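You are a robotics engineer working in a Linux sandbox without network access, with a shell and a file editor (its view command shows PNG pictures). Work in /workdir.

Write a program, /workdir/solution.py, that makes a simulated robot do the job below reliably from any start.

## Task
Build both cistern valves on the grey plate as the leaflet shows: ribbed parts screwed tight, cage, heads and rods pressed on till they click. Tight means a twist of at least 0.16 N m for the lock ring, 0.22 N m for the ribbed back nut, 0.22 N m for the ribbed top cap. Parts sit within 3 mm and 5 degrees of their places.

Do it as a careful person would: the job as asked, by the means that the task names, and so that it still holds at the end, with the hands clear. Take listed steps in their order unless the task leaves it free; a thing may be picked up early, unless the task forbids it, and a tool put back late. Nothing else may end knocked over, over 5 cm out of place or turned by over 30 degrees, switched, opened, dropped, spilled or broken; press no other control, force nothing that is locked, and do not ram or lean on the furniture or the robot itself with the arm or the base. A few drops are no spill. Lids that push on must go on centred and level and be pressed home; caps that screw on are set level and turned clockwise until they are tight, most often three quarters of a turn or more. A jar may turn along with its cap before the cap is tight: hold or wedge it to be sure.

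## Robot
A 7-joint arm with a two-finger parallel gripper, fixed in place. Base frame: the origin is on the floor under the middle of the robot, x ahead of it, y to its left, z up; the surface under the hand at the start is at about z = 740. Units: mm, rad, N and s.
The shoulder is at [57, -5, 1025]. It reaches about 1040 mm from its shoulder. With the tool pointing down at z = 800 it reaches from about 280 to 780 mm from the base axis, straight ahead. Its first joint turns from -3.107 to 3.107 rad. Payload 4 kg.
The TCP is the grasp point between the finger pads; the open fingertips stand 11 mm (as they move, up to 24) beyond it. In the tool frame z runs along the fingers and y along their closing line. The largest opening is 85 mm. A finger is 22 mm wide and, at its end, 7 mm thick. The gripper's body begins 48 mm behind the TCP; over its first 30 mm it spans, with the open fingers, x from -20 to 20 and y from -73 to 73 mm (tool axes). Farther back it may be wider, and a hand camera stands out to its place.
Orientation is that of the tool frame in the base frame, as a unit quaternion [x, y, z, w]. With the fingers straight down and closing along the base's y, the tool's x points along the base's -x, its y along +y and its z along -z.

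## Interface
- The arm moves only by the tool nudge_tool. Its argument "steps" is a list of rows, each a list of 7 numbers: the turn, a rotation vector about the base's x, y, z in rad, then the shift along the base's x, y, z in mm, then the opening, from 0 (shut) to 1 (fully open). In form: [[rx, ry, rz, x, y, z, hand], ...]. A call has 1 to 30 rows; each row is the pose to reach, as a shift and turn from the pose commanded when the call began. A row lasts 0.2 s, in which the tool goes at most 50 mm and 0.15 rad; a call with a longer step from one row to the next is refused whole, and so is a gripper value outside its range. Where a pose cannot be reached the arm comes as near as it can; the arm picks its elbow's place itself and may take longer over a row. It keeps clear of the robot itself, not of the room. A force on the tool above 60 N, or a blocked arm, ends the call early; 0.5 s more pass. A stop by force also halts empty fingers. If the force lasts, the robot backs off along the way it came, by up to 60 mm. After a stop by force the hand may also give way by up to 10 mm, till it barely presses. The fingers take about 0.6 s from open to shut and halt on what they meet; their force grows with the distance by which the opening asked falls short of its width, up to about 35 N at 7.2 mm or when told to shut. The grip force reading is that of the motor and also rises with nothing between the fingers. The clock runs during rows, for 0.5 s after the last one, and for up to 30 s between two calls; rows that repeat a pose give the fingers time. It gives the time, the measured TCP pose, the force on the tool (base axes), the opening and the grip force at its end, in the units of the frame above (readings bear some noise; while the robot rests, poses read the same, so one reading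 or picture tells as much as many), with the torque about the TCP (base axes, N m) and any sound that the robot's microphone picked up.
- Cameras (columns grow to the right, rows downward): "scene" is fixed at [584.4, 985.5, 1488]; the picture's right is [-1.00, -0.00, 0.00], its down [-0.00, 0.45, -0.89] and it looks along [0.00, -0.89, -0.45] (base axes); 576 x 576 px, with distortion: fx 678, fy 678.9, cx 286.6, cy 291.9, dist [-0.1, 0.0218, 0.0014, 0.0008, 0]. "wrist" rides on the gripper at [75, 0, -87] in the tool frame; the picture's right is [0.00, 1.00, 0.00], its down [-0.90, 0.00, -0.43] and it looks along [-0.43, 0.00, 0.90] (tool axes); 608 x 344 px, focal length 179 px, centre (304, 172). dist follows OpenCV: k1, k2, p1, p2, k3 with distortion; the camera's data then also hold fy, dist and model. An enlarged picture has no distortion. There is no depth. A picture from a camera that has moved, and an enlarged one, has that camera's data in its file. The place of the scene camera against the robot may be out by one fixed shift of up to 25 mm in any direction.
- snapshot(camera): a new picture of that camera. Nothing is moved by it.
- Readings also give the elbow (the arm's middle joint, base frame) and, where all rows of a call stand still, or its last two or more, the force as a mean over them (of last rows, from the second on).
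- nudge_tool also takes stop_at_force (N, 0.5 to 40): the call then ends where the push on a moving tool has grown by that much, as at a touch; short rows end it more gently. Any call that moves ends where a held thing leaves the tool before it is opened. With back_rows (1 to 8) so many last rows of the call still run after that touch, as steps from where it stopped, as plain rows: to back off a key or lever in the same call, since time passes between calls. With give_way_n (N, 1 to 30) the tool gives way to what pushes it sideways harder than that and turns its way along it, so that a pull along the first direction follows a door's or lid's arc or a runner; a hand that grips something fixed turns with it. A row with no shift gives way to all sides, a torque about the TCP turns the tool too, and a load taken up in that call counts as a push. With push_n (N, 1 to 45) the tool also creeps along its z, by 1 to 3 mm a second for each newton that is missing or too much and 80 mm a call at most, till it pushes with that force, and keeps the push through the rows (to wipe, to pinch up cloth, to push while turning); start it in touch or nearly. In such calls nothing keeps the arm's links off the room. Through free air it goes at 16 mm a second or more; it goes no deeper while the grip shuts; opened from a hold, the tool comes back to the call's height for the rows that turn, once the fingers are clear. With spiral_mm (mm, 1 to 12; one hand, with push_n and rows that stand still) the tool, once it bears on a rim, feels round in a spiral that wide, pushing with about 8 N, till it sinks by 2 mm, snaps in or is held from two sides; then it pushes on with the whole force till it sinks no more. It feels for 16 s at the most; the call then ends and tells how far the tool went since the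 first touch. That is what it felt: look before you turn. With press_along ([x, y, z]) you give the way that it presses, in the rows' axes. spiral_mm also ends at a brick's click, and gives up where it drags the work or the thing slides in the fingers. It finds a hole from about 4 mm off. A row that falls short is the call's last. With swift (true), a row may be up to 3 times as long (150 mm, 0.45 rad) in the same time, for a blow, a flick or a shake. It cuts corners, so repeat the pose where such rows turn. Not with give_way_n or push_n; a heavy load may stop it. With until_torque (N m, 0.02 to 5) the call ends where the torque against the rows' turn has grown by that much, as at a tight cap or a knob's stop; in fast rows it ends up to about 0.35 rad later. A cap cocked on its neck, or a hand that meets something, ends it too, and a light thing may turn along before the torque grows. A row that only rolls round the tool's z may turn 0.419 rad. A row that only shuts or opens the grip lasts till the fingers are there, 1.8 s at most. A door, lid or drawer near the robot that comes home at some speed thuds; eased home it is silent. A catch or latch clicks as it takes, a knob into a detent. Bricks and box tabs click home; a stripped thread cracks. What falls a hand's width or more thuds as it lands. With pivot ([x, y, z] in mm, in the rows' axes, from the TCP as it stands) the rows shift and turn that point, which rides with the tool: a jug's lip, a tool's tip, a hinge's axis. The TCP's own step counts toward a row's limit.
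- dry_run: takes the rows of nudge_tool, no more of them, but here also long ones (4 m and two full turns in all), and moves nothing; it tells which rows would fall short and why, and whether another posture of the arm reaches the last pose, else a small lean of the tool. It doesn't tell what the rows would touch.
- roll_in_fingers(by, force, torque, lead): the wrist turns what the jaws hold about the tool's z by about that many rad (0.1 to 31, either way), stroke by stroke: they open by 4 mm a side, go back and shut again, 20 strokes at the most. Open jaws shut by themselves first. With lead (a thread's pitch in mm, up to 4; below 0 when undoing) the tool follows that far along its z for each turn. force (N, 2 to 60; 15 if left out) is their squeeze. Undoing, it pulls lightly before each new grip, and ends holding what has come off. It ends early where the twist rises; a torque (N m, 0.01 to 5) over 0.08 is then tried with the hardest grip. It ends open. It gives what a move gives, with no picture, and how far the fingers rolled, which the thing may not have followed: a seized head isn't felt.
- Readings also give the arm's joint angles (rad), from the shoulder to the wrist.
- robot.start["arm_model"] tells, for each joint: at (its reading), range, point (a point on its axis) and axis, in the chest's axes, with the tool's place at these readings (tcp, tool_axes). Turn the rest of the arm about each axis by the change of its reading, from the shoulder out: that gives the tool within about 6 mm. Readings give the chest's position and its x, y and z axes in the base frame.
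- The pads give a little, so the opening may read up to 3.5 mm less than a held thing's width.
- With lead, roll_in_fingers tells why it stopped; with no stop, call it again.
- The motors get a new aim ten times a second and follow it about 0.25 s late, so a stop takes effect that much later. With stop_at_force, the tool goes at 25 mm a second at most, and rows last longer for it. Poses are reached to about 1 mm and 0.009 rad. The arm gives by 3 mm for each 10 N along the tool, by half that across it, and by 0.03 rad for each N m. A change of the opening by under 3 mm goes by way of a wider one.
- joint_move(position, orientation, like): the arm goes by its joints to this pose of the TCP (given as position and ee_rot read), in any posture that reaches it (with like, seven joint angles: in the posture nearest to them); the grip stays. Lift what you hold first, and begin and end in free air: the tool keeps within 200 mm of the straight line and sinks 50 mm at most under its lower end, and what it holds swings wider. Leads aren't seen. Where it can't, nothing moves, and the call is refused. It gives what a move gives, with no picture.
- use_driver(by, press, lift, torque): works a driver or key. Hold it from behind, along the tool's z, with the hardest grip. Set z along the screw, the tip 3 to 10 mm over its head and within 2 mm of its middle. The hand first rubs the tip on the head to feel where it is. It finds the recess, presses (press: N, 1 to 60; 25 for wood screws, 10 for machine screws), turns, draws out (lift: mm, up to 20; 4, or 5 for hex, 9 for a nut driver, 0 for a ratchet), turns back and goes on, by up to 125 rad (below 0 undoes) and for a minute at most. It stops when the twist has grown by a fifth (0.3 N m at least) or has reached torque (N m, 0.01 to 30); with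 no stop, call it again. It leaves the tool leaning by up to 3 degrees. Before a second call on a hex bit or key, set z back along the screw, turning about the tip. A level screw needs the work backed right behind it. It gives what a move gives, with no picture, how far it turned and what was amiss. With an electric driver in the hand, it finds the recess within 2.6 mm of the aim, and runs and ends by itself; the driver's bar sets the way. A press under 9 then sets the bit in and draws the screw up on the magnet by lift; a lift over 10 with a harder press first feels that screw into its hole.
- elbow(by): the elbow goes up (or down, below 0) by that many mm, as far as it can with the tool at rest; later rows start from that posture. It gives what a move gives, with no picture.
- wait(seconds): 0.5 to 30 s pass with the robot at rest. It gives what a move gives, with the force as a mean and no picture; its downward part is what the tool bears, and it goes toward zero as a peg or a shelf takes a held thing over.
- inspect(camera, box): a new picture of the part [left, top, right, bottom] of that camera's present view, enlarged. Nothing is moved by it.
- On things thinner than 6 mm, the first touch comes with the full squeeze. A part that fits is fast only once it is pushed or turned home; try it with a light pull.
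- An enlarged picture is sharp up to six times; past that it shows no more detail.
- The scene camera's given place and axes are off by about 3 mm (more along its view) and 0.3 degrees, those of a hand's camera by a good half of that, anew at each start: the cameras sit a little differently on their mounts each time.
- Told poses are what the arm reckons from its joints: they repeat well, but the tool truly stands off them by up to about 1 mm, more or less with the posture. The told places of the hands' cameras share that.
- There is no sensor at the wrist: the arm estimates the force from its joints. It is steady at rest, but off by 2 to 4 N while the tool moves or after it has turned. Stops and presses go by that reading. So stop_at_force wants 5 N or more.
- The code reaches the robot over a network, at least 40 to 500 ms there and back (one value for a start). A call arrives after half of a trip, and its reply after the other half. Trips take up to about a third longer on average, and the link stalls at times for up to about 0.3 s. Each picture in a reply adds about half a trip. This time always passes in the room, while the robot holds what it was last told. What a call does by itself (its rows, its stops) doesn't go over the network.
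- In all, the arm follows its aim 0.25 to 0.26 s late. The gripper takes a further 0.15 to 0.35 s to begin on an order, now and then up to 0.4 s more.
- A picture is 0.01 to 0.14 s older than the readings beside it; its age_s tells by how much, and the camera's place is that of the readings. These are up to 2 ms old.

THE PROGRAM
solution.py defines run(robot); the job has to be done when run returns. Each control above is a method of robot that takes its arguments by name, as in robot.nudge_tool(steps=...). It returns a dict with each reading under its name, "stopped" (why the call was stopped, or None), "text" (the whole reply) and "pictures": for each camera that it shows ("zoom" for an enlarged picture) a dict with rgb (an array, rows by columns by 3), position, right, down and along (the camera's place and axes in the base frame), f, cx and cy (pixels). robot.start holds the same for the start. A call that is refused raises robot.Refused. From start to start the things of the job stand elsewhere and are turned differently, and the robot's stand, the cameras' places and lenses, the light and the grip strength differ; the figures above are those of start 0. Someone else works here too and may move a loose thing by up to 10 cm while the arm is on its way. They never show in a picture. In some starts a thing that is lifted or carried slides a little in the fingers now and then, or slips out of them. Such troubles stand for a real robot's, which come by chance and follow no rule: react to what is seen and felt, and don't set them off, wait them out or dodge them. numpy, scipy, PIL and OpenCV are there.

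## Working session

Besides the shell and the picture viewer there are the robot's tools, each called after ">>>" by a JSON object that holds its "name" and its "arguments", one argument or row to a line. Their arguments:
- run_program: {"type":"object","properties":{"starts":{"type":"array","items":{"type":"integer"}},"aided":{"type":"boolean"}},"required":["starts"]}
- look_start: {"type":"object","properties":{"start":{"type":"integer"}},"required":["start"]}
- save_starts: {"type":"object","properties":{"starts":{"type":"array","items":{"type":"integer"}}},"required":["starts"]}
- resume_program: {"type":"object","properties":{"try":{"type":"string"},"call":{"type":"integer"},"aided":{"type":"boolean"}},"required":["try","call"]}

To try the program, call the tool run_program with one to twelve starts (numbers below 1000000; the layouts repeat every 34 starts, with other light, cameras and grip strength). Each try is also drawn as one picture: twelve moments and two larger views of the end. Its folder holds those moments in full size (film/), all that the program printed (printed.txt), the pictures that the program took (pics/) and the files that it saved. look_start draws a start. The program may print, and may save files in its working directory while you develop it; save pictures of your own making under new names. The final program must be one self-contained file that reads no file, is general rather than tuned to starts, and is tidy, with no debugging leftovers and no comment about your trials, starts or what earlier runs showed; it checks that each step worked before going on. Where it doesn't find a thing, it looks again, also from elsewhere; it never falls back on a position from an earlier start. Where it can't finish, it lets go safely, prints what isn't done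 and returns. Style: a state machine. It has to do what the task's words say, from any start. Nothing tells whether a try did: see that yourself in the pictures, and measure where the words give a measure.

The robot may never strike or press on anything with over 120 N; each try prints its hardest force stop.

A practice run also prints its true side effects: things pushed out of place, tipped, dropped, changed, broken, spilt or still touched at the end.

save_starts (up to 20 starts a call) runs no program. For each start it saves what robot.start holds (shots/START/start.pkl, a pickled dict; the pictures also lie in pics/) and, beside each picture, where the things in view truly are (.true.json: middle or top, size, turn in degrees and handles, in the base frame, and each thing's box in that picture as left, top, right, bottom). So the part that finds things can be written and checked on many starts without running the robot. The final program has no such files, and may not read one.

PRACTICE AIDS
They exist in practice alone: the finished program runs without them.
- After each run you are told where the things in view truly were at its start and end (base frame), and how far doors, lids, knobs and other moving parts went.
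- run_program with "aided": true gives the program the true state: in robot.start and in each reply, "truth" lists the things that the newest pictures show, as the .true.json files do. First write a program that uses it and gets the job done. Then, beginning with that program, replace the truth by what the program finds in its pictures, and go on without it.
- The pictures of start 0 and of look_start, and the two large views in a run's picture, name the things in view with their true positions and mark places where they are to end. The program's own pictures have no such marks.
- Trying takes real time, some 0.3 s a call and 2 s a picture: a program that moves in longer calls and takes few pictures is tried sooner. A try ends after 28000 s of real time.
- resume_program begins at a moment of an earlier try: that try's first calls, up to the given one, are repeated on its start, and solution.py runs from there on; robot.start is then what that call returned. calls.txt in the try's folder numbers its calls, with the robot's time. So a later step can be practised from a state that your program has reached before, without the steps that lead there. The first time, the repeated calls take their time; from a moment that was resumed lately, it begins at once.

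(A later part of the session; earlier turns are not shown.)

```bash
cd /workdir && cat src/5_job.py
```

```text
# ---------------------------------------------------------------- the job

WIDE_BOX = (114, 0, 494, 215)
SEEN = 0.24                     # likeness from which a part counts as seen
TOUCH = 7                       # N that count as a touch
NUT_TILT = 0.5                  # lets the stem pass between the palm and the camera
TRIES = 10
NUDGES = [(0, 0), (0, 0), (-1, 0), (1, 0), (0, 1), (0, -1), (-2.2, 0), (2.2, 0)]


class State(Enum):
    SURVEY = auto()
    CALIBRATE = auto()
    CHOOSE = auto()
    SEARCH = auto()
    APPROACH = auto()
    MAKE_ROOM = auto()
    SHOVE = auto()
    PICK = auto()
    SET_DOWN = auto()
    CARRY = auto()
    LINE_UP = auto()
    INSERT = auto()
    CLICK = auto()
    RELEASE = auto()
    RECOVER = auto()
    SEARCH_GUIDE = auto()
    WIND_NUT = auto()
    RUN_DOWN = auto()
    TIGHTEN_RING = auto()
    TIGHTEN_CAP = auto()
    PRESS_AGAIN = auto()
    CHECK = auto()
    ALIGN = auto()
    PARK = auto()
    DONE = auto()


class Dropped(Exception):
    """The part has left the fingers."""


class Job:
    """The state machine: each state is the method of that name, which returns the next state."""

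    def __init__(self, robot):
        self.arm, self.bench = Arm(robot), Bench()
        self.part = None        # the part that is being worked on
        self.grasp = None       # the grasp with which it is picked
        self.held = None        # its pose in the tool frame while it is held
        self.ahead = bearing(self.arm.pose.p)
        self.pictures = {}      # the first picture from each place of the sweep
        self.visits = Counter()

    def run(self, state=State.SURVEY):
        while state is not State.DONE:
            self.visits[state, self.part] += 1
            if self.tries(state) > (4 if state in (State.SEARCH, State.SHOVE) else TRIES):
                raise Trouble(f"the step {state.name} keeps failing")
            enter(self, state)  #dev
            try:
                state = getattr(self, state.name.lower())()
            except Dropped:
                state = State.RECOVER
            except Hindered:
                log("HINDERED", traceback.format_exc(limit=3))
                continue

    def tries(self, state):
        return self.visits[state, self.part]

    # ------------------------------------------------------------ moving and looking

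    def check_grip(self):
        if self.held and (self.arm.opening < self.grasp.width - 5 or "left the tool" in self.arm.stopped):
            self.arm.wait(0.8)
            if self.arm.opening < self.grasp.width / 3:
                raise Dropped

    def foot(self):
        """The height of the held part's foot over the table."""
        return (self.arm.pose @ self.held).p[2] - TABLE

    def travel(self, goal, opening=None):
        """Goes up, across by the joints as low as is clear, and down to the goal."""
        self.bench.missed.append(goal)
        for _ in range(3):
            arrived = self.cross(goal, opening)
            self.check_grip()
            if arrived:
                self.bench.missed.pop()
                return
        raise Hindered("something stops the arm on its way")

    def cross(self, goal, opening):
        arm, bench = self.arm, self.bench
        sway = 50 * np.clip(abs(arm.joints[2]) - 0.3, 0, 1)     # the tool swings out as the elbow goes back up
        if not sway and opening in (None, arm.order) and len(line(arm.aim, goal, 5, 0.03)) == 1:
            return arm.move(goal)
        body, carried = hand_points(round(arm.opening)), [self.part] if self.held else []
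        if self.held:
            body = np.vstack([body, self.held.apply(self.part.shape.points)])
        blocks = bench.blocks(carried)
        tallest = max([part.shape.height for part in bench.loose if part not in carried], default=0)
        lowest = TABLE + 17 + (tallest - 9) * (apart(arm.aim.p, goal.p) > 30)
        for level in np.arange(min(arm.aim.p[2], goal.p[2]), TABLE + 480, 15):
            up, down = ([within_reach(p) for p in [pose] + line(pose, pose.shifted(max(level - pose.p[2], 0) * UP), 22)]
                        for pose in (arm.aim, goal))
            a, b = posture(up[-1]), posture(down[-1])
            way = (tool_at(a + share * (b - a)).apply(body) - sway * UP for share in np.linspace(0, 1, 30))
            if all(points[:, 2].min() > lowest and bench.room(points, blocks).min() > 17 for points in way):
                break
        if up[-1].p[2] > up[0].p[2] + 0.1 and not arm.follow(up[1:]):
            return False
        if not arm.jump(down[-1]):
            return False
        if opening not in (None, arm.order):
            arm.grip(opening)
        return down[-1].p[2] < goal.p[2] + 0.1 or arm.follow(down[-2::-1] + down[:1], stop_at_force=2 * TOUCH)

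    def look(self, points, margin):
        view = self.arm.look_at(points, margin)
        view.screens = self.bench.shapes([self.part] if self.held else [])
        return view

    def look_round(self, centre, points, margin, turns):
        """Pictures of the points, with the hand over the centre and turned each of these ways."""
        views = []
        for angle in turns:
            self.travel(self.bench.clear_over(Pose(centre, tool_axes(bearing(centre) + angle))), FULL_OPENING)
            views.append(self.look(points, margin))
        return views

    def sweep(self, attempt):
        """Sweeps the camera over the table, from other places at each attempt."""
        arm, views = self.arm, []
        start = self.ahead + (0, 0.13, -0.13)[(attempt - 1) % 3]

        def look(azimuth, reach, tilt):
            arm.jump(Pose(at_height(SHOULDER + reach * heading(azimuth), 360), tool_axes(azimuth, tilt)), 1)
            view = arm.picture(WIDE_BOX)
            view.earlier = self.pictures.setdefault((azimuth, reach), view.rgb)
            views.append(view)
            dump(view, None, None, "scan")  #dev

        if self.bench.plate:
            self.travel(within_reach(Pose(at_height(arm.aim.p, 360), tool_axes(bearing(arm.aim.p)))))
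        arm.grip(FULL_OPENING)
        for way in (1, -1):
            azimuths = []
            with suppress(Hindered):
                for azimuth in start + way * np.arange(0.19, 2, 0.38):
                    look(azimuth, 560, 0.28)
                    azimuths.append(azimuth)
                    beyond = at_height(SHOULDER, 0) + np.arange(560, 800, 10)[:, None] * heading(azimuth + way * 0.42)
                    if views[-1].sample(views[-1].colours["table"], beyond).mean() < 0.15:
                        break
            for azimuth in azimuths[::-1]:
                with suppress(Hindered):
                    look(azimuth, 400, 0.03)
        return Plan(views)

    def examine(self, part, spots):
        """Looks closely at the spots till it has found the part, in whatever attitude."""
        best, part.pose = (SEEN + 0.12, None), None
        for spot in spots:
            turns = np.copysign(2, self.arm.joints[6]) * np.array([1, 0, -1])
            with suppress(Hindered):
                views = self.look_round(spot + (part.shape.extent + 110) * UP, spot, part.shape.extent + 25, turns)
                found = self.bench.find_tumbled(views, part, spot)
                for view in views: show(view, part, found[1], "tumbled", spot, found[0], np.degrees(found[1].lean))  #dev
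                best = max(best, found, key=lambda fit: fit[0])
            if best[0] > 0.5:
                break
        part.pose = best[1]

    def sight_loose(self, reaches):
        """Looks at the loose part from where the hand is. Gives how far it is off, or None."""
        part = self.part
        points = part.pose.apply(part.shape.points)
        view = self.look(points, reaches[0] + 4)
        if view.shows(points, part.shape).mean() < 0.65:
            log("hidden")
            return np.zeros(3)      # hidden from here: the grip will tell
        seen = face_sockets([view], part, fit_shape([view], part.shape, part.pose, SLIDE, reaches))
        score, off = likeness([view], part, seen), seen.p - part.pose.p
        show(view, part, seen, "loose", score, off)  #dev
        if score < SEEN:
            return None
        part.pose = seen
        return off

    def sight_seated(self):
        """(support, pose) of the part on its guide, as seen from two sides."""
        part, place = self.part, self.bench.place_of(self.part)
        now = np.clip(posture(self.arm.aim)[6], -2, 2) * (abs(self.arm.aim.R[2, 0]) < 0.3)
        above = at_height(place.p, max(part.entry, part.home + part.shape.height) + 50)
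        highest = 22 + (max(part.pose.p[2] - place.p[2] - part.travel, 0) if part.pose else part.entry - part.home)
        span = np.vstack([place.apply(part.shape.points) + lift * UP for lift in (0, highest)])
        views = self.look_round(above, span, 8, [now, now - np.copysign(2, now)])
        support, pose = seated_pose(views, part, place, highest)
        for view in views: show(view, part, pose, "check", support, pose.p - place.p)  #dev
        return support, pose

    # ------------------------------------------------------------ finding things

    def survey(self):
        plan = self.sweep(self.tries(State.SURVEY))
        if not self.bench.take_in(plan):
            return State.SURVEY
        self.bench.find_standing(plan)
        return State.CALIBRATE

    def calibrate(self):
        """Looks at both bare posts from all sides, to find them and the camera's true place."""
        bench, sightings = self.bench, []
        for index, (valve, shape) in enumerate((("flush", SEAT), ("fill", STEM))):
            foot = bench.axis[valve]
            for angle, height in zip((-2.3, -0.8, 0.8, 2.3), (175,) * 4 if index else (180, 250) * 2):
                view, = self.look_round(at_height(foot, height), foot + shape.points, 10, [-angle if index else angle])
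                sightings.append((view, shape, index))
        mount, (flush, fill) = calibrate(sightings, [bench.axis["flush"], bench.axis["fill"]])
        support = np.mean([edge_support(view, shape, Pose((flush, fill)[i])) for view, shape, i in sightings])
        log("cal", mount[:3], np.degrees(mount[3:]), flush, fill, apart(flush, fill), bench.axis, support)
        for v, s, i in sightings: dump(v, ("seat", "stem")[i], Pose((flush, fill)[i]), "cal")  #dev
        if support < 0.4 or abs(apart(flush, fill) - VALVE_SPACING) > 2:
            return State.SURVEY
        self.arm.mount, bench.axis = mount, {"flush": flush, "fill": fill}
        bench.plate = Pose((flush + fill) / 2, turn(azimuth_of(fill - flush) * UP))
        return State.CHOOSE

    def choose(self):
        if not self.bench.loose:
            return State.PARK
        self.part = self.bench.loose[0]
        return State.APPROACH if self.part.pose else State.SEARCH

    def search(self):
        """Finds all loose parts anew, and looks closely at the wanted one and at any that has fallen over."""
        bench = self.bench
        plan = self.sweep(self.tries(State.SEARCH))
        bench.find_standing(plan)
        for part in bench.loose:
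            if part is self.part or part.pose is None:
                for view in plan.views:
                    view.blank(bench.shapes([part]))
                self.examine(part, bench.suspects(plan, part)[:4 if part is self.part else 2])
        if self.part.pose is None:
            return State.SEARCH_GUIDE
        del self.visits[State.SEARCH, self.part]
        return State.APPROACH

    def search_guide(self):
        """Looks whether the missing part has landed on its guide."""
        support, pose = self.sight_seated()
        if support < (0.2 if self.tries(State.SEARCH) else 0.28):
            return State.SEARCH
        self.part.pose, self.part.fitted = pose, True
        return State.CHECK

    # ------------------------------------------------------------ fetching a part

    def approach(self):
        self.grasp = self.bench.picking(self.part)
        if self.grasp is None:
            return State.MAKE_ROOM
        self.travel(self.over(self.grasp.pose, 45), self.grasp.opening)
        off = self.sight_loose((8, 4, 2, 1))
        if off is None:
            return State.SEARCH
        self.grasp.pose = self.grasp.pose.shifted(off)
        return State.PICK if np.linalg.norm(off) < 5 else State.APPROACH

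    def over(self, tool, gap):
        """The tool's pose raised till its fingertips are that far above the part."""
        top = self.part.pose.apply(self.part.shape.points)[:, 2].max()
        return tool.shifted((top + gap - tool.apply(hand_points(round(self.part.width)))[:, 2].min()) * UP)

    def make_room(self):
        """Turns to a neighbour that is in the way, so as to set it aside."""
        if neighbour := self.bench.in_the_way(self.part):
            self.part = neighbour
            return State.APPROACH
        return State.SHOVE

    def shove(self):
        """Pushes a part that offers no grasp to a better place."""
        arm, part = self.arm, self.part
        if (ends := self.bench.shoving(part)) is None:
            return State.SEARCH
        first, last = ends
        self.travel(self.over(first, 10), 0)
        if not (arm.move(first, 5, stop_at_force=TOUCH + 1) and arm.move(last, 4, stop_at_force=TOUCH + 1)):
            self.bench.missed.append(first)
        spot = part.middle + (arm.pose.p - first.p) * [1, 1, 0]
        arm.move(self.over(arm.aim.shifted(3 * unit(first.p - last.p)), 10), 5)
        self.examine(part, [spot])
        return State.CHOOSE

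    def pick(self):
        arm, part, grasp = self.arm, self.part, self.grasp
        arrived = arm.move(grasp.pose, 5, stop_at_force=TOUCH + 1)
        off = self.sight_loose((4, 2, 1))
        if off is None or np.linalg.norm(off) > 3:
            return State.APPROACH
        if not arrived and arm.pose.p[2] > grasp.pose.p[2] + 2:
            self.bench.missed.append(grasp.pose)
            return State.APPROACH
        arm.grip(0)
        if not -5 < arm.opening - grasp.width < 3:
            self.bench.missed.append(grasp.pose)
            arm.grip(grasp.opening)
            return State.SEARCH
        self.held = arm.pose.inverse() @ part.pose
        self.held.p[1] = 0
        peek(self, "gripped")  #dev
        arm.rise(25, 10)
        self.check_grip()
        return State.CARRY if grasp.fitting else State.SET_DOWN

    def set_down(self):
        """Stands the part on a free spot of the table, to take it again with a better grasp."""
        arm, part = self.arm, self.part
        rest = self.bench.resting(part, self.held, self.grasp.width) or self.grasp
        self.travel(rest.pose.shifted(15 * UP))
        arm.move(rest.pose, 3, stop_at_force=TOUCH)
        self.check_grip()
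        spot, self.held = (arm.pose @ self.held).apply(part.shape.middle), None
        arm.grip(rest.opening)
        arm.wait(1.5)
        self.bench.missed.clear()
        self.examine(part, [spot])
        return State.CHOOSE

    def carry(self):
        place = self.bench.placing(self.part, self.held)[1]
        if place is None:
            return State.SET_DOWN
        self.travel(Pose(at_height(place.p, self.part.entry + 20), place.R) @ self.held.inverse())
        del self.visits[State.LINE_UP, self.part], self.visits[State.INSERT, self.part]
        return State.LINE_UP

    def line_up(self):
        """Sees how the part sits in the fingers, and brings it upright just over its guide."""
        arm, part = self.arm, self.part
        guess = arm.pose @ self.held
        view = self.look(guess.apply(part.shape.points), 12)
        seen = held_pose(view, part, guess)
        show(view, part, seen, "held", likeness([view], part, seen), (seen.p - guess.p) @ arm.pose.R)  #dev
        self.held = arm.pose.inverse() @ seen
        axes = (arm.aim @ self.held).R
        yaw = azimuth_of(axes[:, 0])
        place = self.bench.place_of(part)
        if part.name != "rod head" or abs(wrap(yaw - azimuth_of(place.R[:, 0]))) > 0.12:
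            place.R = turn(yaw * UP)
        ahead, aside = NUDGES[self.tries(State.LINE_UP) - 1]
        nudge = ahead * np.cross(UP, arm.aim.R[:, 1]) + aside * arm.aim.R[:, 1]
        arm.move(Pose(at_height(place.p + nudge, part.entry + 7), place.R) @ self.held.inverse(), 6)
        self.check_grip()
        return State.INSERT

    def insert(self):
        """Lowers the part along its guide as far as the hand can follow."""
        arm, part = self.arm, self.part
        low = self.bench.lowest(part, self.held)
        if low > part.home + part.travel or part.fixing == "screw":
            goal = low + 1.5
        else:
            goal = low - (10 if part.fixing == "click" else 1)
        for _ in range(3):
            before = self.foot()
            arm.rise(goal - before, 3, stop_at_force=TOUCH)
            self.check_grip()
            log("insert foot", self.foot(), "low", low)
            if self.foot() < low + 3:
                return State.CLICK if part.fixing == "click" else State.RELEASE
            if before - self.foot() < 1:
                break
        peek(self, "blocked")  #dev
        arm.rise(part.entry + 14 - self.foot(), 5)
        self.check_grip()
        return State.LINE_UP if self.tries(State.LINE_UP) < len(NUDGES) else State.SET_DOWN

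    def clicks_missing(self):
        return sum(part.fixing == "click" for part in self.bench.parts
                   if part.fitted or part is self.part) - self.arm.clicks

    def press(self, force, travel=0.0):
        """Pushes straight down with that force and eases off again."""
        arm, way = self.arm, way_down(self.arm.aim)
        bottom = arm.aim.shifted(-travel * UP)
        arm.push([between(arm.aim, bottom, share) for share in np.clip(np.arange(-3, 11) / 4, 0, 1)], force, way)
        arm.ease([arm.aim] * 12, way)

    def click(self):
        part = self.part
        for force in (24, 30) if part.travel else (10, 15):
            if self.clicks_missing() > 0:
                self.press(force, max(self.foot() - part.home, 0))
        return State.RELEASE

    def release(self):
        arm, part = self.arm, self.part
        yaw = azimuth_of((arm.pose @ self.held).R[:, 0])
        part.pose, part.fitted, self.held = Pose(self.bench.place_of(part).p, turn(yaw * UP)), True, None
        arm.grip(part.width + 12)
        if part.fixing == "screw":
            part.pose = part.pose.shifted(part.travel * UP)
            return State.RUN_DOWN if part.span else State.WIND_NUT
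        return State.CHECK

    def recover(self):
        """Lets a dropped part come to rest."""
        arm, part = self.arm, self.part
        over_guide = apart((arm.pose @ self.held).p, self.bench.place_of(part).p) < 15
        part.pose = self.held = None
        self.bench.missed.clear()
        arm.grip(part.width + 12)
        arm.wait(3)
        peek(self, "dropped")  #dev
        return State.SEARCH_GUIDE if over_guide else State.SEARCH

    # ------------------------------------------------------------ screwing and pressing

    def wind_nut(self):
        """Turns the back nut down the stem stroke by stroke, till the fingers slip on it."""
        arm, nut = self.arm, self.part
        axis, arc = self.bench.axis[nut.valve], self.bench.nut_arc(nut, NUT_TILT)
        if len(arc) < 4:
            raise Trouble("there is no room to turn the back nut")
        sweep, foot = arc[0] - arc[-1], nut.pose.p[2] - TABLE
        log("arc", arc[0] - bearing(axis), arc[-1] - bearing(axis))

        def at(azimuth):
            return hold(nut.width, nut.tips, azimuth, NUT_TILT).shifted(at_height(axis, foot))

        def swing_to(azimuth):
            angle = wrap(azimuth - azimuth_of(arm.aim.R[:, 0]))
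            poses = [at(azimuth - share * angle) for share in np.linspace(1, 0, int(abs(angle) / 0.14) + 2)]
            arm.follow(poses + poses[-1:])

        easiest = min(arc, key=lambda azimuth: strain(at(azimuth).shifted(130 * UP)) + strain(at(azimuth)))
        self.travel(at(easiest), 58)
        refusals = 0
        for _ in range(int((foot - nut.home + 4) / nut.pitch * 2 * np.pi / sweep) + 6):
            swing_to(arc[0])
            if 0.15 < abs(arm.joints[2]) < 0.35:
                arm.jump(arm.aim)
            arm.grip(0)
            if refusals == 3:
                arm.swing(-min(sweep, 0.7), axis, 0.05)
                break
            drop = min(sweep * nut.pitch / (2 * np.pi), foot - nut.home)
            free = arm.swing(-sweep, axis, 0.14, drop, until_torque=nut.torque + (0.18 if drop > 0 else 0.09))
            turned = wrap(arc[0] - azimuth_of(arm.aim.R[:, 0]))
            refusals += not free and turned < 0.8 and foot < nut.home + 1
            foot = max(foot - turned * nut.pitch / (2 * np.pi), nut.home)
            arm.grip(58)
            log("stroke", turned, foot, refusals)
            if foot < nut.home + .1: peek(self, "wound")  #dev
        arm.grip(58)
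        swing_to(easiest)
        peek(self, "wound")  #dev
        nut.pose = Pose(at_height(axis, foot))
        return State.CHECK if refusals == 3 else State.WIND_NUT

    def fingertips_on(self, part, azimuth=None):
        """Brings the fingertips just over the part's top."""
        top = part.pose.p + part.shape.solids[0][1][:, 1].max() * UP
        azimuth = bearing(top) if azimuth is None else azimuth
        pose = Pose(top + (tip_reach(part.span) + 1.5) * UP, tool_axes(azimuth))
        self.travel(pose.shifted(7 * UP), part.span)
        return pose

    def rub_round(self, part, force, sweep):
        """Turns the part clockwise with fingertips that bear on its top. Gives how far it sank, and the twist.

        The load holds the part below it, which would otherwise turn along.
        """
        arm = self.arm
        middle = self.fingertips_on(part)
        way = way_down(middle)
        first, last = (middle.turned(side * sweep / 2 * UP, middle.p) for side in (1, -1))
        turns = [first.turned(angle * UP, first.p) for angle in np.linspace(0, -sweep, max(int(sweep / 0.22), 12))]
        if not (arm.swing(sweep / 2, middle.p, 0.12) and arm.move(first, 3)
                and arm.push([first] * 5 + turns + [last], force, way)):
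            return np.inf, 0.0
        sunk, twist = middle.p[2] - 2.5 - arm.pose.p[2], arm.mean_twist() if sweep < 2 else 0
        arm.ease([last] * 8, way)
        clear = last.shifted((7 - sunk) * UP)
        if arm.move(clear, 3) or arm.move(clear, 3):
            twist -= arm.mean_twist() if sweep < 2 else 0
            arm.swing(sweep / 2, middle.p, 0.12)
        foot = np.clip(part.pose.p[2] - sunk - TABLE, part.home - 3, part.home + part.travel + 3)
        part.pose = Pose(at_height(part.pose.p, foot), part.pose.R)
        log("rub", force, sweep, "foot", foot, "sunk", sunk, "twist", twist)
        peek(self, "rubbed")  #dev
        return sunk, twist

    def run_down(self):
        """Spins the part down its thread till it sinks no more."""
        part = self.part
        for stroke in range(8):
            sunk, _ = self.rub_round(part, 12, 4.75)
            if stroke and sunk < 0.9 and part.pose.p[2] < TABLE + part.home + 2:
                return State.TIGHTEN_RING if part.valve == "flush" else State.TIGHTEN_CAP
        return State.CHECK

    def snap_cage(self):
        """Takes the cage by its top plate and lowers it till it clicks."""
        arm = self.arm
        grasp, clicks = self.bench.gripping(self.bench["valve cage"], 60, 82), arm.clicks
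        self.travel(grasp.pose, grasp.opening)
        arm.grip(0)
        for _ in range(6):
            if arm.clicks <= clicks:
                arm.move(arm.aim.shifted(way_down(arm.aim)))
        arm.grip(grasp.opening)

    def tighten_ring(self):
        """Twists the lock ring under a heavy load, till the cage slips round on its seat."""
        _, twist = self.rub_round(self.part, 33, 0.9)
        return State.CHECK if twist > self.part.torque else State.TIGHTEN_RING

    def tighten_cap(self):
        """Twists the cap while a push from the side wedges the inlet head on its stem."""
        arm, cap = self.arm, self.part
        foot = at_height(self.bench.axis[cap.valve], cap.home)
        side = heading(bearing(foot) + np.pi / 2)

        def at(angle, lean):
            upright = hold(cap.width, 0, bearing(foot) + angle).shifted(foot)
            return upright.turned(lean * np.cross(UP, side), foot - 12 * UP)

        leans = np.linspace(0, 0.18, 8)
        self.travel(at(0.4, 0), cap.width + 16)
        arm.grip(0)
        arm.push([at(0.4, lean) for lean in leans] + [at(0.4, leans[-1])] * 5
                 + [at(angle, leans[-1]) for angle in np.r_[np.linspace(0.4, -0.4, 15), -0.4]], 27, side)
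        twist = arm.mean_twist()
        peek(self, "wedged")  #dev
        if not arm.stopped:
            arm.ease([at(-0.4, lean) for lean in leans[::-1]] + [at(-0.4, 0)] * 4, side)
        arm.grip(cap.width + 18)
        twist -= arm.mean_twist()
        log("twist", twist)
        peek(self, "eased")  #dev
        cap.pose = Pose(foot + UP)
        self.rub_round(cap, 15, 4.75)       # seats the head again and levels it
        tight = twist > cap.torque * (2 if self.tries(State.TIGHTEN_CAP) == 1 else 1)
        return State.CHECK if tight else State.TIGHTEN_CAP

    def press_again(self):
        """Presses the snap joints of this valve in turn, the newest first, till none is open."""
        for part in self.bench.parts[::-1]:
            if part.fitted and part.fixing == "click" and part.valve == self.part.valve and self.clicks_missing() > 0:
                if part.name == "valve cage":
                    self.snap_cage()
                else:
                    azimuth = azimuth_of(part.pose.R[:, 0])
                    azimuth += np.pi * (abs(wrap(azimuth - bearing(part.pose.p))) > np.pi / 2)
                    self.arm.move(self.fingertips_on(part, azimuth), 3)
                    self.press(28 if part.travel else 12, max(part.pose.p[2] - TABLE - part.home, 0))
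        return State.CHECK

    # ------------------------------------------------------------ checking

    def check(self):
        """Looks whether the part sits at its place, and sees to what is amiss."""
        part, place = self.part, self.bench.place_of(self.part)
        support, pose = self.sight_seated()
        proud = pose.p[2] - place.p[2]
        if support < 0.13:
            part.pose, part.fitted = None, False
            return State.SEARCH_GUIDE
        part.pose = pose
        if proud > part.travel + 4:
            part.fitted = False
            return State.APPROACH
        if proud > 0 and part.fixing == "screw":
            return State.RUN_DOWN if part.span else State.WIND_NUT
        if self.clicks_missing() > 0:
            return State.PRESS_AGAIN
        if part.name == "rod head" and abs(turn_vector(pose.R @ place.R.T)[2]) > 0.04:
            return State.ALIGN
        return State.CHOOSE

    def align(self):
        """Turns the rod head till its orange socket faces the fill valve."""
        arm, head = self.arm, self.part
        angle = turn_vector(self.bench.plate.R @ head.pose.R.T)[2]
        self.travel(hold(head.width, 12, bearing(head.pose.p) - angle / 2).shifted(head.pose.p), head.width + 10)
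        arm.grip(head.width - 6, 12)
        arm.wait(0.5)
        arm.swing(angle, head.pose.p, 0.1)
        arm.grip(head.width + 14)
        return State.CHECK

    def park(self):
        above = at_height(self.bench.plate.p, 370) - 90 * heading(bearing(self.bench.plate.p))
        self.travel(within_reach(Pose(above, tool_axes(bearing(above)))), FULL_OPENING)
        peek(self, "parked")  #dev
        return State.DONE

    def let_go(self):
        """Sets a held part back where it stood and takes the hand away."""
        if self.held:
            self.travel(self.grasp.pose.shifted(20 * UP))
            self.arm.move(self.grasp.pose, 3, stop_at_force=TOUCH)
            self.held = None
        self.arm.grip(self.arm.opening + 12)
        self.arm.move(within_reach(Pose(at_height(self.arm.aim.p, 330), self.arm.aim.R)))


def run(robot):
    job = Job(robot)
    try:
        job.run()
    except (Trouble, robot.Refused) as trouble:
        log(traceback.format_exc())
        left = [part.name for part in job.bench.parts if not part.fitted or part is job.part]
        print(f"Stopped, since {trouble}. Not done: {', '.join(left)}.")
        try:
            job.let_go()
        except (Trouble, Dropped, robot.Refused) as trouble:
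            print(f"The hand could not withdraw: {trouble}")
    else:
        print("Both valves are built.")
```

```bash
cd /workdir && cat src/1_model.py
```

```text
"""Builds the flush valve and the fill valve of a cistern set on their plate.

All places come from the wrist camera. Lengths are in mm, angles in rad.
"""
from collections import Counter
from contextlib import suppress
from dataclasses import dataclass, field, replace
from enum import Enum, auto
from functools import cached_property, lru_cache
from itertools import product

import cv2
import numpy as np
from scipy import ndimage
from scipy.spatial.transform import Rotation

TABLE = 740.0
SHOULDER = np.array([60.0, 0.0, 1025.0])
REACH = 930.0
UP = np.array([0.0, 0.0, 1.0])
ACROSS = np.array([0.0, 1.0, 0.0])


# ---------------------------------------------------------------- geometry

def unit(v):
    return v / (np.linalg.norm(v, axis=-1, keepdims=True) + 1e-12)


def turn(vector):
    return Rotation.from_rotvec(vector).as_matrix()


def turn_vector(matrix):
    return Rotation.from_matrix(matrix).as_rotvec()


def wrap(angle):
    return (angle + np.pi) % (2 * np.pi) - np.pi


def heading(azimuth):
    return np.array([np.cos(azimuth), np.sin(azimuth), 0.0])


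def attitude(azimuth, lean):
    """The axes of something that leans that way."""
    return turn(azimuth * UP) @ turn(lean * ACROSS)


def azimuth_of(v):
    return np.arctan2(v[1], v[0])


def bearing(point):
    return azimuth_of(point - SHOULDER)


def apart(a, b):
    """Distance as seen from above."""
    return np.hypot(a[0] - b[0], a[1] - b[1])


def at_height(point, height):
    """The point straight above or below, that high over the table."""
    return np.array([point[0], point[1], TABLE + height])


def cheapest(offers, surcharge):
    """The (cost, item) offer that costs least with its surcharge, which is reckoned only as needed."""
    least, best = np.inf, None
    for cost, item in sorted(offers, key=lambda offer: offer[0]):
        if cost >= least:
            break
        if (total := cost + surcharge(item)) < least:
            least, best = total, item
    return least, best


@dataclass
class Pose:
    p: np.ndarray
    R: np.ndarray = field(default_factory=lambda: np.eye(3))

    def __matmul__(self, other):
        return Pose(self.apply(other.p), self.R @ other.R)

    def apply(self, points):
        return points @ self.R.T + self.p

    def inverse(self):
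        return Pose(-self.p @ self.R, self.R.T)

    def shifted(self, by):
        return Pose(self.p + by, self.R)

    def turned(self, vector, about):
        R = turn(vector)
        return Pose(about + R @ (self.p - about), R @ self.R)

    @property
    def lean(self):
        return np.arccos(np.clip(self.R[2, 2], -1, 1))


def bevelled(corners):
    """The anticlockwise outline with its square outer corners cut off, as on the moulded parts."""
    outline, corners = [], np.array(corners, float)
    for before, corner, after in zip(np.roll(corners, 1, 0), corners, np.roll(corners, -1, 0)):
        sides = np.array([before, after]) - corner
        cut = min(1.0, 0.3 * np.linalg.norm(sides, axis=1).min())
        square = corner[0] > 0 and np.linalg.det(unit(sides)) < -0.9
        outline.extend(corner + cut * unit(sides) if square else [corner])
    return np.array(outline)


class Shape:
    """Turned solids, each a closed outline of (radius, height) corners."""
    CELL = 0.1

    def __init__(self, *outlines, offsets=(0, 0, 0)):
        self.solids = []
        outlines = [bevelled(corners) for corners in outlines]
        for offset, outline in zip(offsets, outlines):
            cols, rows = (outline.max(0) / self.CELL).astype(int)
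            cut = np.zeros((rows + 12, cols + 6), np.uint8)
            cv2.fillPoly(cut, [np.round(outline / self.CELL + [0, 5]).astype(np.int32)], 1)
            cut = cv2.erode(cut, np.ones((5, 5), np.uint8)) > 0
            self.solids.append((np.array([offset, 0.0, 0.0]), outline, cut))
        self.corners = np.vstack(outlines)
        self.radius, self.height = self.corners.max(0)
        self.middle = UP * self.height / 2
        self.extent = np.hypot(self.radius, self.height / 2)

    def hides(self, points, eye):
        """Which of the points the shape hides from the eye, all in its own frame."""
        ways = unit(eye - points)
        near = np.linalg.norm(np.cross(self.middle - points, ways), axis=1) < self.extent
        points, ways = points[near], ways[near]
        first = np.maximum(((self.middle - points) * ways).sum(1, keepdims=True) - self.extent, 0)
        steps = first + np.r_[0.3:4:0.4, 4:2 * self.extent:1.5]
        rays = points[:, None] + ways[:, None] * steps[..., None]
        hidden = np.zeros(len(near), bool)
        for offset, _, cut in self.solids:
            r = np.hypot(rays[..., 0] - offset[0], rays[..., 1]) / self.CELL + 0.5
            z = np.clip(rays[..., 2] / self.CELL + 5.5, 0, cut.shape[0] - 1)
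            hidden[near] |= cut[z.astype(int), np.minimum(r, cut.shape[1] - 1).astype(int)].any(1)
        return hidden

    def edges(self, eye, gap):
        """Points and tangents of the rims and flanks that show from the eye."""
        points, tangents = [], []
        for offset, outline, _ in self.solids:
            far, facing = apart(eye, offset), azimuth_of(eye - offset)
            for (r, z), (r_next, z_next) in zip(outline, np.roll(outline, -1, 0)):
                if r == 0:
                    continue
                a = facing + np.linspace(0, 2 * np.pi, 2 * int(np.pi * r / gap + 4), endpoint=False)
                points.append(offset + np.c_[r * np.cos(a), r * np.sin(a), z + 0 * a])
                tangents.append(np.c_[-np.sin(a), np.cos(a), 0 * a])
                if r_next == r and z_next > z + 2 and far > 1.2 * r:
                    line = np.arange(z + gap / 2, z_next, gap)[:, None] * UP
                    for side in (-1, 1):
                        points.append(offset + line + r * heading(facing + side * np.arccos(r / far)))
                        tangents.append(0 * line + UP)
        points, tangents = np.vstack(points), np.vstack(tangents)
        shown = ~self.hides(points, eye)
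        return points[shown], tangents[shown]

    @cached_property
    def facets(self):
        a = np.linspace(0, 2 * np.pi, 17)
        facets = []
        for offset, outline, _ in self.solids:
            r, z = outline[:, :1], outline[:, 1:]
            rims = offset + np.stack([r * np.cos(a), r * np.sin(a), z + 0 * a], -1)
            above = np.roll(rims, -1, 0)
            corners = [rims[:, :-1], rims[:, 1:], above[:, 1:], above[:, :-1]]
            facets.append(np.stack(corners, 2).reshape(-1, 4, 3))
        return np.vstack(facets)

    @property
    def points(self):
        return self.facets[:, 0]

    @cached_property
    def falls(self):
        """For each degree of lean, the lean at which the shape comes to rest on a table."""
        mass = [(cut * np.arange(cut.shape[1])).sum(1) for _, _, cut in self.solids]
        centre = sum(m @ np.arange(-5, len(m) - 5) for m in mass) / sum(m.sum() for m in mass) * self.CELL
        leans = np.radians(np.arange(181))
        heights = ((self.corners - [0, centre]) @ [np.sin(leans), -np.cos(leans)]).max(0)
        ends = np.arange(181)
        for _ in leans:
            near = np.clip(ends + [[0], [-1], [1]], 0, 180)
            ends = np.choose(heights[near].argmin(0), near)
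        return leans[ends]


# ---------------------------------------------------------------- the valve set

def tube(inner, outer, height, base=0):
    return [(inner, base), (outer, base), (outer, height), (inner, height)]


def stepped(inner, lower, step, upper, height):
    return [(inner, 0), (lower, 0), (lower, step), (upper, step), (upper, height), (inner, height)]


def cup(inner, outer, roof, hole, height):
    return [(inner, 0), (outer, 0), (outer, height), (hole, height), (hole, roof), (inner, roof)]


SEAT = Shape([(0, 12), (34, 12), (34, 24), (26, 24), (26, 32), (21, 32), (9, 32), (7, 32), (7, 83), (5, 85), (0, 85)])
STEM = Shape([(0, 12), (20, 12), (20, 20), (9, 20), (9, 111), (9, 135), (6, 135), (6, 111), (0, 111)])
SOCKET_OFFSET = 14.0
VALVE_SPACING = 105.0
PLATE_HALF = (101.0, 55.0)
PLATE_HEIGHT = 12.0
RACK_HALF = (70.0, 28.0)
RACK_HEIGHT = 20.0
LEAFLET_HEIGHT = 290.0


@dataclass(eq=False)
class Part:
    name: str
    colour: str
    shape: Shape
    valve: str
    width: float = 0        # where the fingers hold it
    tips: float = 0         # height of the fingertips over its foot
    entry: float = 0        # height of its foot over the table as it meets its guide
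    home: float = 0         # the same once it is in place
    fixing: str = "loose"   # loose, click or screw
    travel: float = 0       # the last stretch, which takes pressing or screwing
    pitch: float = 0        # of its thread
    torque: float = 0       # N m that count as tight
    span: float = 0         # opening at which both fingertips stand on its top
    guide: str = None       # the part that takes it, if that can stand off the valve's axis
    girths: tuple = ()      # other (width, height) places at which it is held to turn it over
    coloured: float = 1     # the share of its skin that has its colour
    reversible: bool = False
    pose: Pose = None
    fitted: bool = False

    @property
    def middle(self):
        return self.pose.apply(self.shape.middle)


def valve_set():
    """The parts in the leaflet's order."""
    seal = Shape(stepped(7.5, 25, 4, 11.8, 14))
    nut = Shape(stepped(9.5, 20.6, 3.2, 17.5, 16.5))
    pipe = Shape(stepped(12.4, 23.2, 3.5, 15, 135.1))
    strainer = Shape([(0, 0), *[(5.4, band) for band in (0, 6.1, 11.7, 15.7, 21.3, 25.3, 30.9, 37)], (0, 37)])
    inlet = Shape([(0, 18), (9.4, 18), (9.4, 0), (14.6, 0), (14.6, 33), (18.6, 33), (18.6, 49.3), (14.4, 49.3),
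                   (14.4, 39.3), (0, 39.3)])
    cage = Shape(tube(26.6, 30, 14), [(15.6, 79), (30, 79), (30, 88), (20.2, 88), (20.2, 112.2), (15.6, 112.2)])
    plug = Shape(stepped(0, 13.8, 10.2, 6, 23.3))
    lock = Shape(cup(21.5, 26, 17, 15.6, 19.5))
    cap = Shape(cup(19.2, 24, 13.2, 6.9, 17))
    head = Shape(stepped(0, 20, 14.5, 24.6, 24), *[tube(4, 7.5, 36, 24)] * 2,
                 offsets=(0, SOCKET_OFFSET, -SOCKET_OFFSET))
    rod = stepped(0, 3.4, 42, 7, 56)
    return [
        Part("rubber washer", "black", Shape(tube(10.7, 17, 9)), "fill", 34, 2, 135, 20, reversible=True),
        Part("flush seal", "red", seal, "flush", 24, 5.5, 85, 32, girths=((50, 2),)),
        Part("ribbed back nut", "white", nut, "fill", 34, 5, 135, 29, "screw", 11, pitch=2, torque=0.22,
             girths=((41, 1.5),)),
        Part("overflow pipe", "white", pipe, "flush", 30, 105, 85, 36, guide="flush seal",
             girths=((30, 113), (30, 70), (30, 30))),
        Part("blue float", "blue", Shape(tube(9.7, 25, 48.1)), "fill", 50, 30, 135, 45, reversible=True),
        Part("weight ring", "steel", Shape(tube(15.6, 23, 12)), "flush", 46, 2, 171, 40, reversible=True),
        Part("inlet filter", "yellow", strainer, "fill", 11, 26, 135, 111, coloured=0.7, reversible=True),
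        Part("yellow float", "yellow", Shape(tube(15.6, 24.5, 36.1)), "flush", 49, 20, 171, 52, reversible=True),
        Part("inlet head", "white", inlet, "fill", 37, 28, 148, 117, "click", 5.3, span=26,
             girths=((37, 40), (29, 14))),
        Part("valve cage", "white", cage, "flush", 41, 92, 171, 24, "click", girths=((41, 100), (60, 7))),
        Part("lock ring", "blue", lock, "flush", 52, 3, 171, 120, "screw", 9.3, pitch=3, torque=0.16, span=36),
        Part("diaphragm plug", "red", plug, "fill", 12, 13, 166, 155, guide="inlet head", girths=((28, 5),)),
        Part("ribbed top cap", "black", cap, "fill", 48, 3, 178, 152, "screw", 7.5, pitch=2.5, torque=0.22,
             span=32, guide="inlet head"),
        Part("rod head", "grey", head, "flush", 49, 8, 171, 157, "click", 5.7, span=30),
        Part("green push rod", "green", Shape(rod), "flush", 14, 38, 193, 181, "click", guide="rod head"),
        Part("orange push rod", "orange", Shape(rod), "flush", 14, 38, 193, 181, "click", guide="rod head"),
    ]


# ---------------------------------------------------------------- the hand

FULL_OPENING = 85.2
PALM = 48.0
PICTURE = np.array([608, 344])
FOCAL = 179.4
CAMERA = Pose(np.array([75.5, 0.0, -87.5]),
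              np.array([[0, -0.903, -0.43], [1, 0, 0], [0, -0.43, 0.903]]))


def tool_axes(azimuth, tilt=0.0):
    """The camera side faces the azimuth; with tilt the fingers lean that way too."""
    x = np.cos(tilt) * heading(azimuth) + np.sin(tilt) * UP
    z = np.sin(tilt) * heading(azimuth) - np.cos(tilt) * UP
    return np.column_stack([x, np.cross(z, x), z])


def tip_reach(opening):
    """How far the fingertips stand beyond the TCP: they swing forward as they shut."""
    return np.sqrt(57.5 ** 2 - (opening / 2 - 5.7) ** 2) - 33


def hand_boxes(opening):
    """The hand as boxes in the tool frame: low corner, high corner."""
    tip, pad = tip_reach(opening), opening / 2
    knuckle = max(pad + 32, 68)
    finger = [((-11, pad, tip - 19), (11, pad + 10, tip)),
              ((-11, pad, tip - 36), (11, pad + 14, tip - 19)),
              ((-19, pad, tip - 55), (19, pad + 34, tip - 36)),
              ((-19, pad, -92), (19, knuckle, tip - 55))]
    other = [((lo[0], -hi[1], lo[2]), (hi[0], -lo[1], hi[2])) for lo, hi in finger]
    body = [((-19, -43, -92), (19, 43, -PALM)),
            ((-40, -40, -310), (40, 40, -92)),
            ((-57, -22, -120), (-38, 22, -80)),
            ((64, -14, -114), (98, 14, -78)),
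            ((38, -47, -162), (82, 47, -134))]
    return np.array(finger + other + body, float)


@lru_cache(64)
def hand_points(opening):
    """Points on the hand's skin, closest together at the fingertips."""
    points = []
    for lo, hi in hand_boxes(opening):
        gap = 5.5 if hi[2] > -12 else 9 if hi[2] > -85 else 14
        axes = [np.linspace(a, b, int(np.ceil((b - a) / gap)) + 1) for a, b in zip(lo, hi)]
        grid = np.stack(np.meshgrid(*axes), -1).reshape(-1, 3)
        points.append(grid[(grid[:, :2] == lo[:2]).any(1) | (grid == hi).any(1)])
    return np.vstack(points)


def hold(width, tips, azimuth, tilt=0.0):
    """The tool's pose for a hold on something upright whose foot is at the origin."""
    R, slant, reach = tool_axes(azimuth, tilt), np.sin(tilt), tip_reach(width)
    depth = 4 + slant ** 2 * (width / 4 - 3.2)
    pinch = np.array([-np.clip(20 * slant, -6, 6), 0, reach - depth])
    lowest = np.array([-11 * np.sign(tilt), 0, reach])
    return Pose(np.r_[-(R @ pinch)[:2], tips - (R @ lowest)[2]], R)


@dataclass
class Grasp:
    pose: Pose
    width: float
    opening: float          # with which the fingers come and go
    fitting: bool = True    # whether the part can be fitted from it


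# ---------------------------------------------------------------- things in the way

def block(centre, height, radius, half=(0.0, 0.0), yaw=0.0):
    """Something that stands on the table: a rectangle grown by the radius."""
    return [centre[0], centre[1], TABLE + height, radius, half[0], half[1], yaw]


def gaps(blocks, points):
    """How far each point lies beside and above each block."""
    x, y, top, radius, half_x, half_y, yaw = np.array(blocks).T
    dx, dy = points[..., :1] - x, points[..., 1:2] - y
    u = abs(dx * np.cos(yaw) + dy * np.sin(yaw)) - half_x
    v = abs(dy * np.cos(yaw) - dx * np.sin(yaw)) - half_y
    beside = np.hypot(np.maximum(u, 0), np.maximum(v, 0)) + np.minimum(np.maximum(u, v), 0)
    return beside - radius, points[..., 2:] - top


def shape_blocks(shape, pose):
    """Round blocks that hold the shape."""
    if pose.lean < 0.15:
        steps = [(r, z) for r, z in shape.corners
                 if r > 0 and not any(r2 >= r and z2 > z for r2, z2 in shape.corners)]
        blocks = [block(pose.apply(z * UP), pose.p[2] + z + 0.7 - TABLE, r) for r, z in steps]
        if len(shape.solids) == 3:
            blocks.append(block(pose.p, pose.p[2] + shape.height - TABLE, 7.5,
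                                (SOCKET_OFFSET, 0), azimuth_of(pose.R[:, 0])))
        return blocks
    line = pose.apply(np.linspace(0, shape.height, int(shape.height / 12) + 2)[:, None] * UP)
    return [block(p, p[2] - TABLE + shape.radius * np.sin(pose.lean), shape.radius) for p in line]
```

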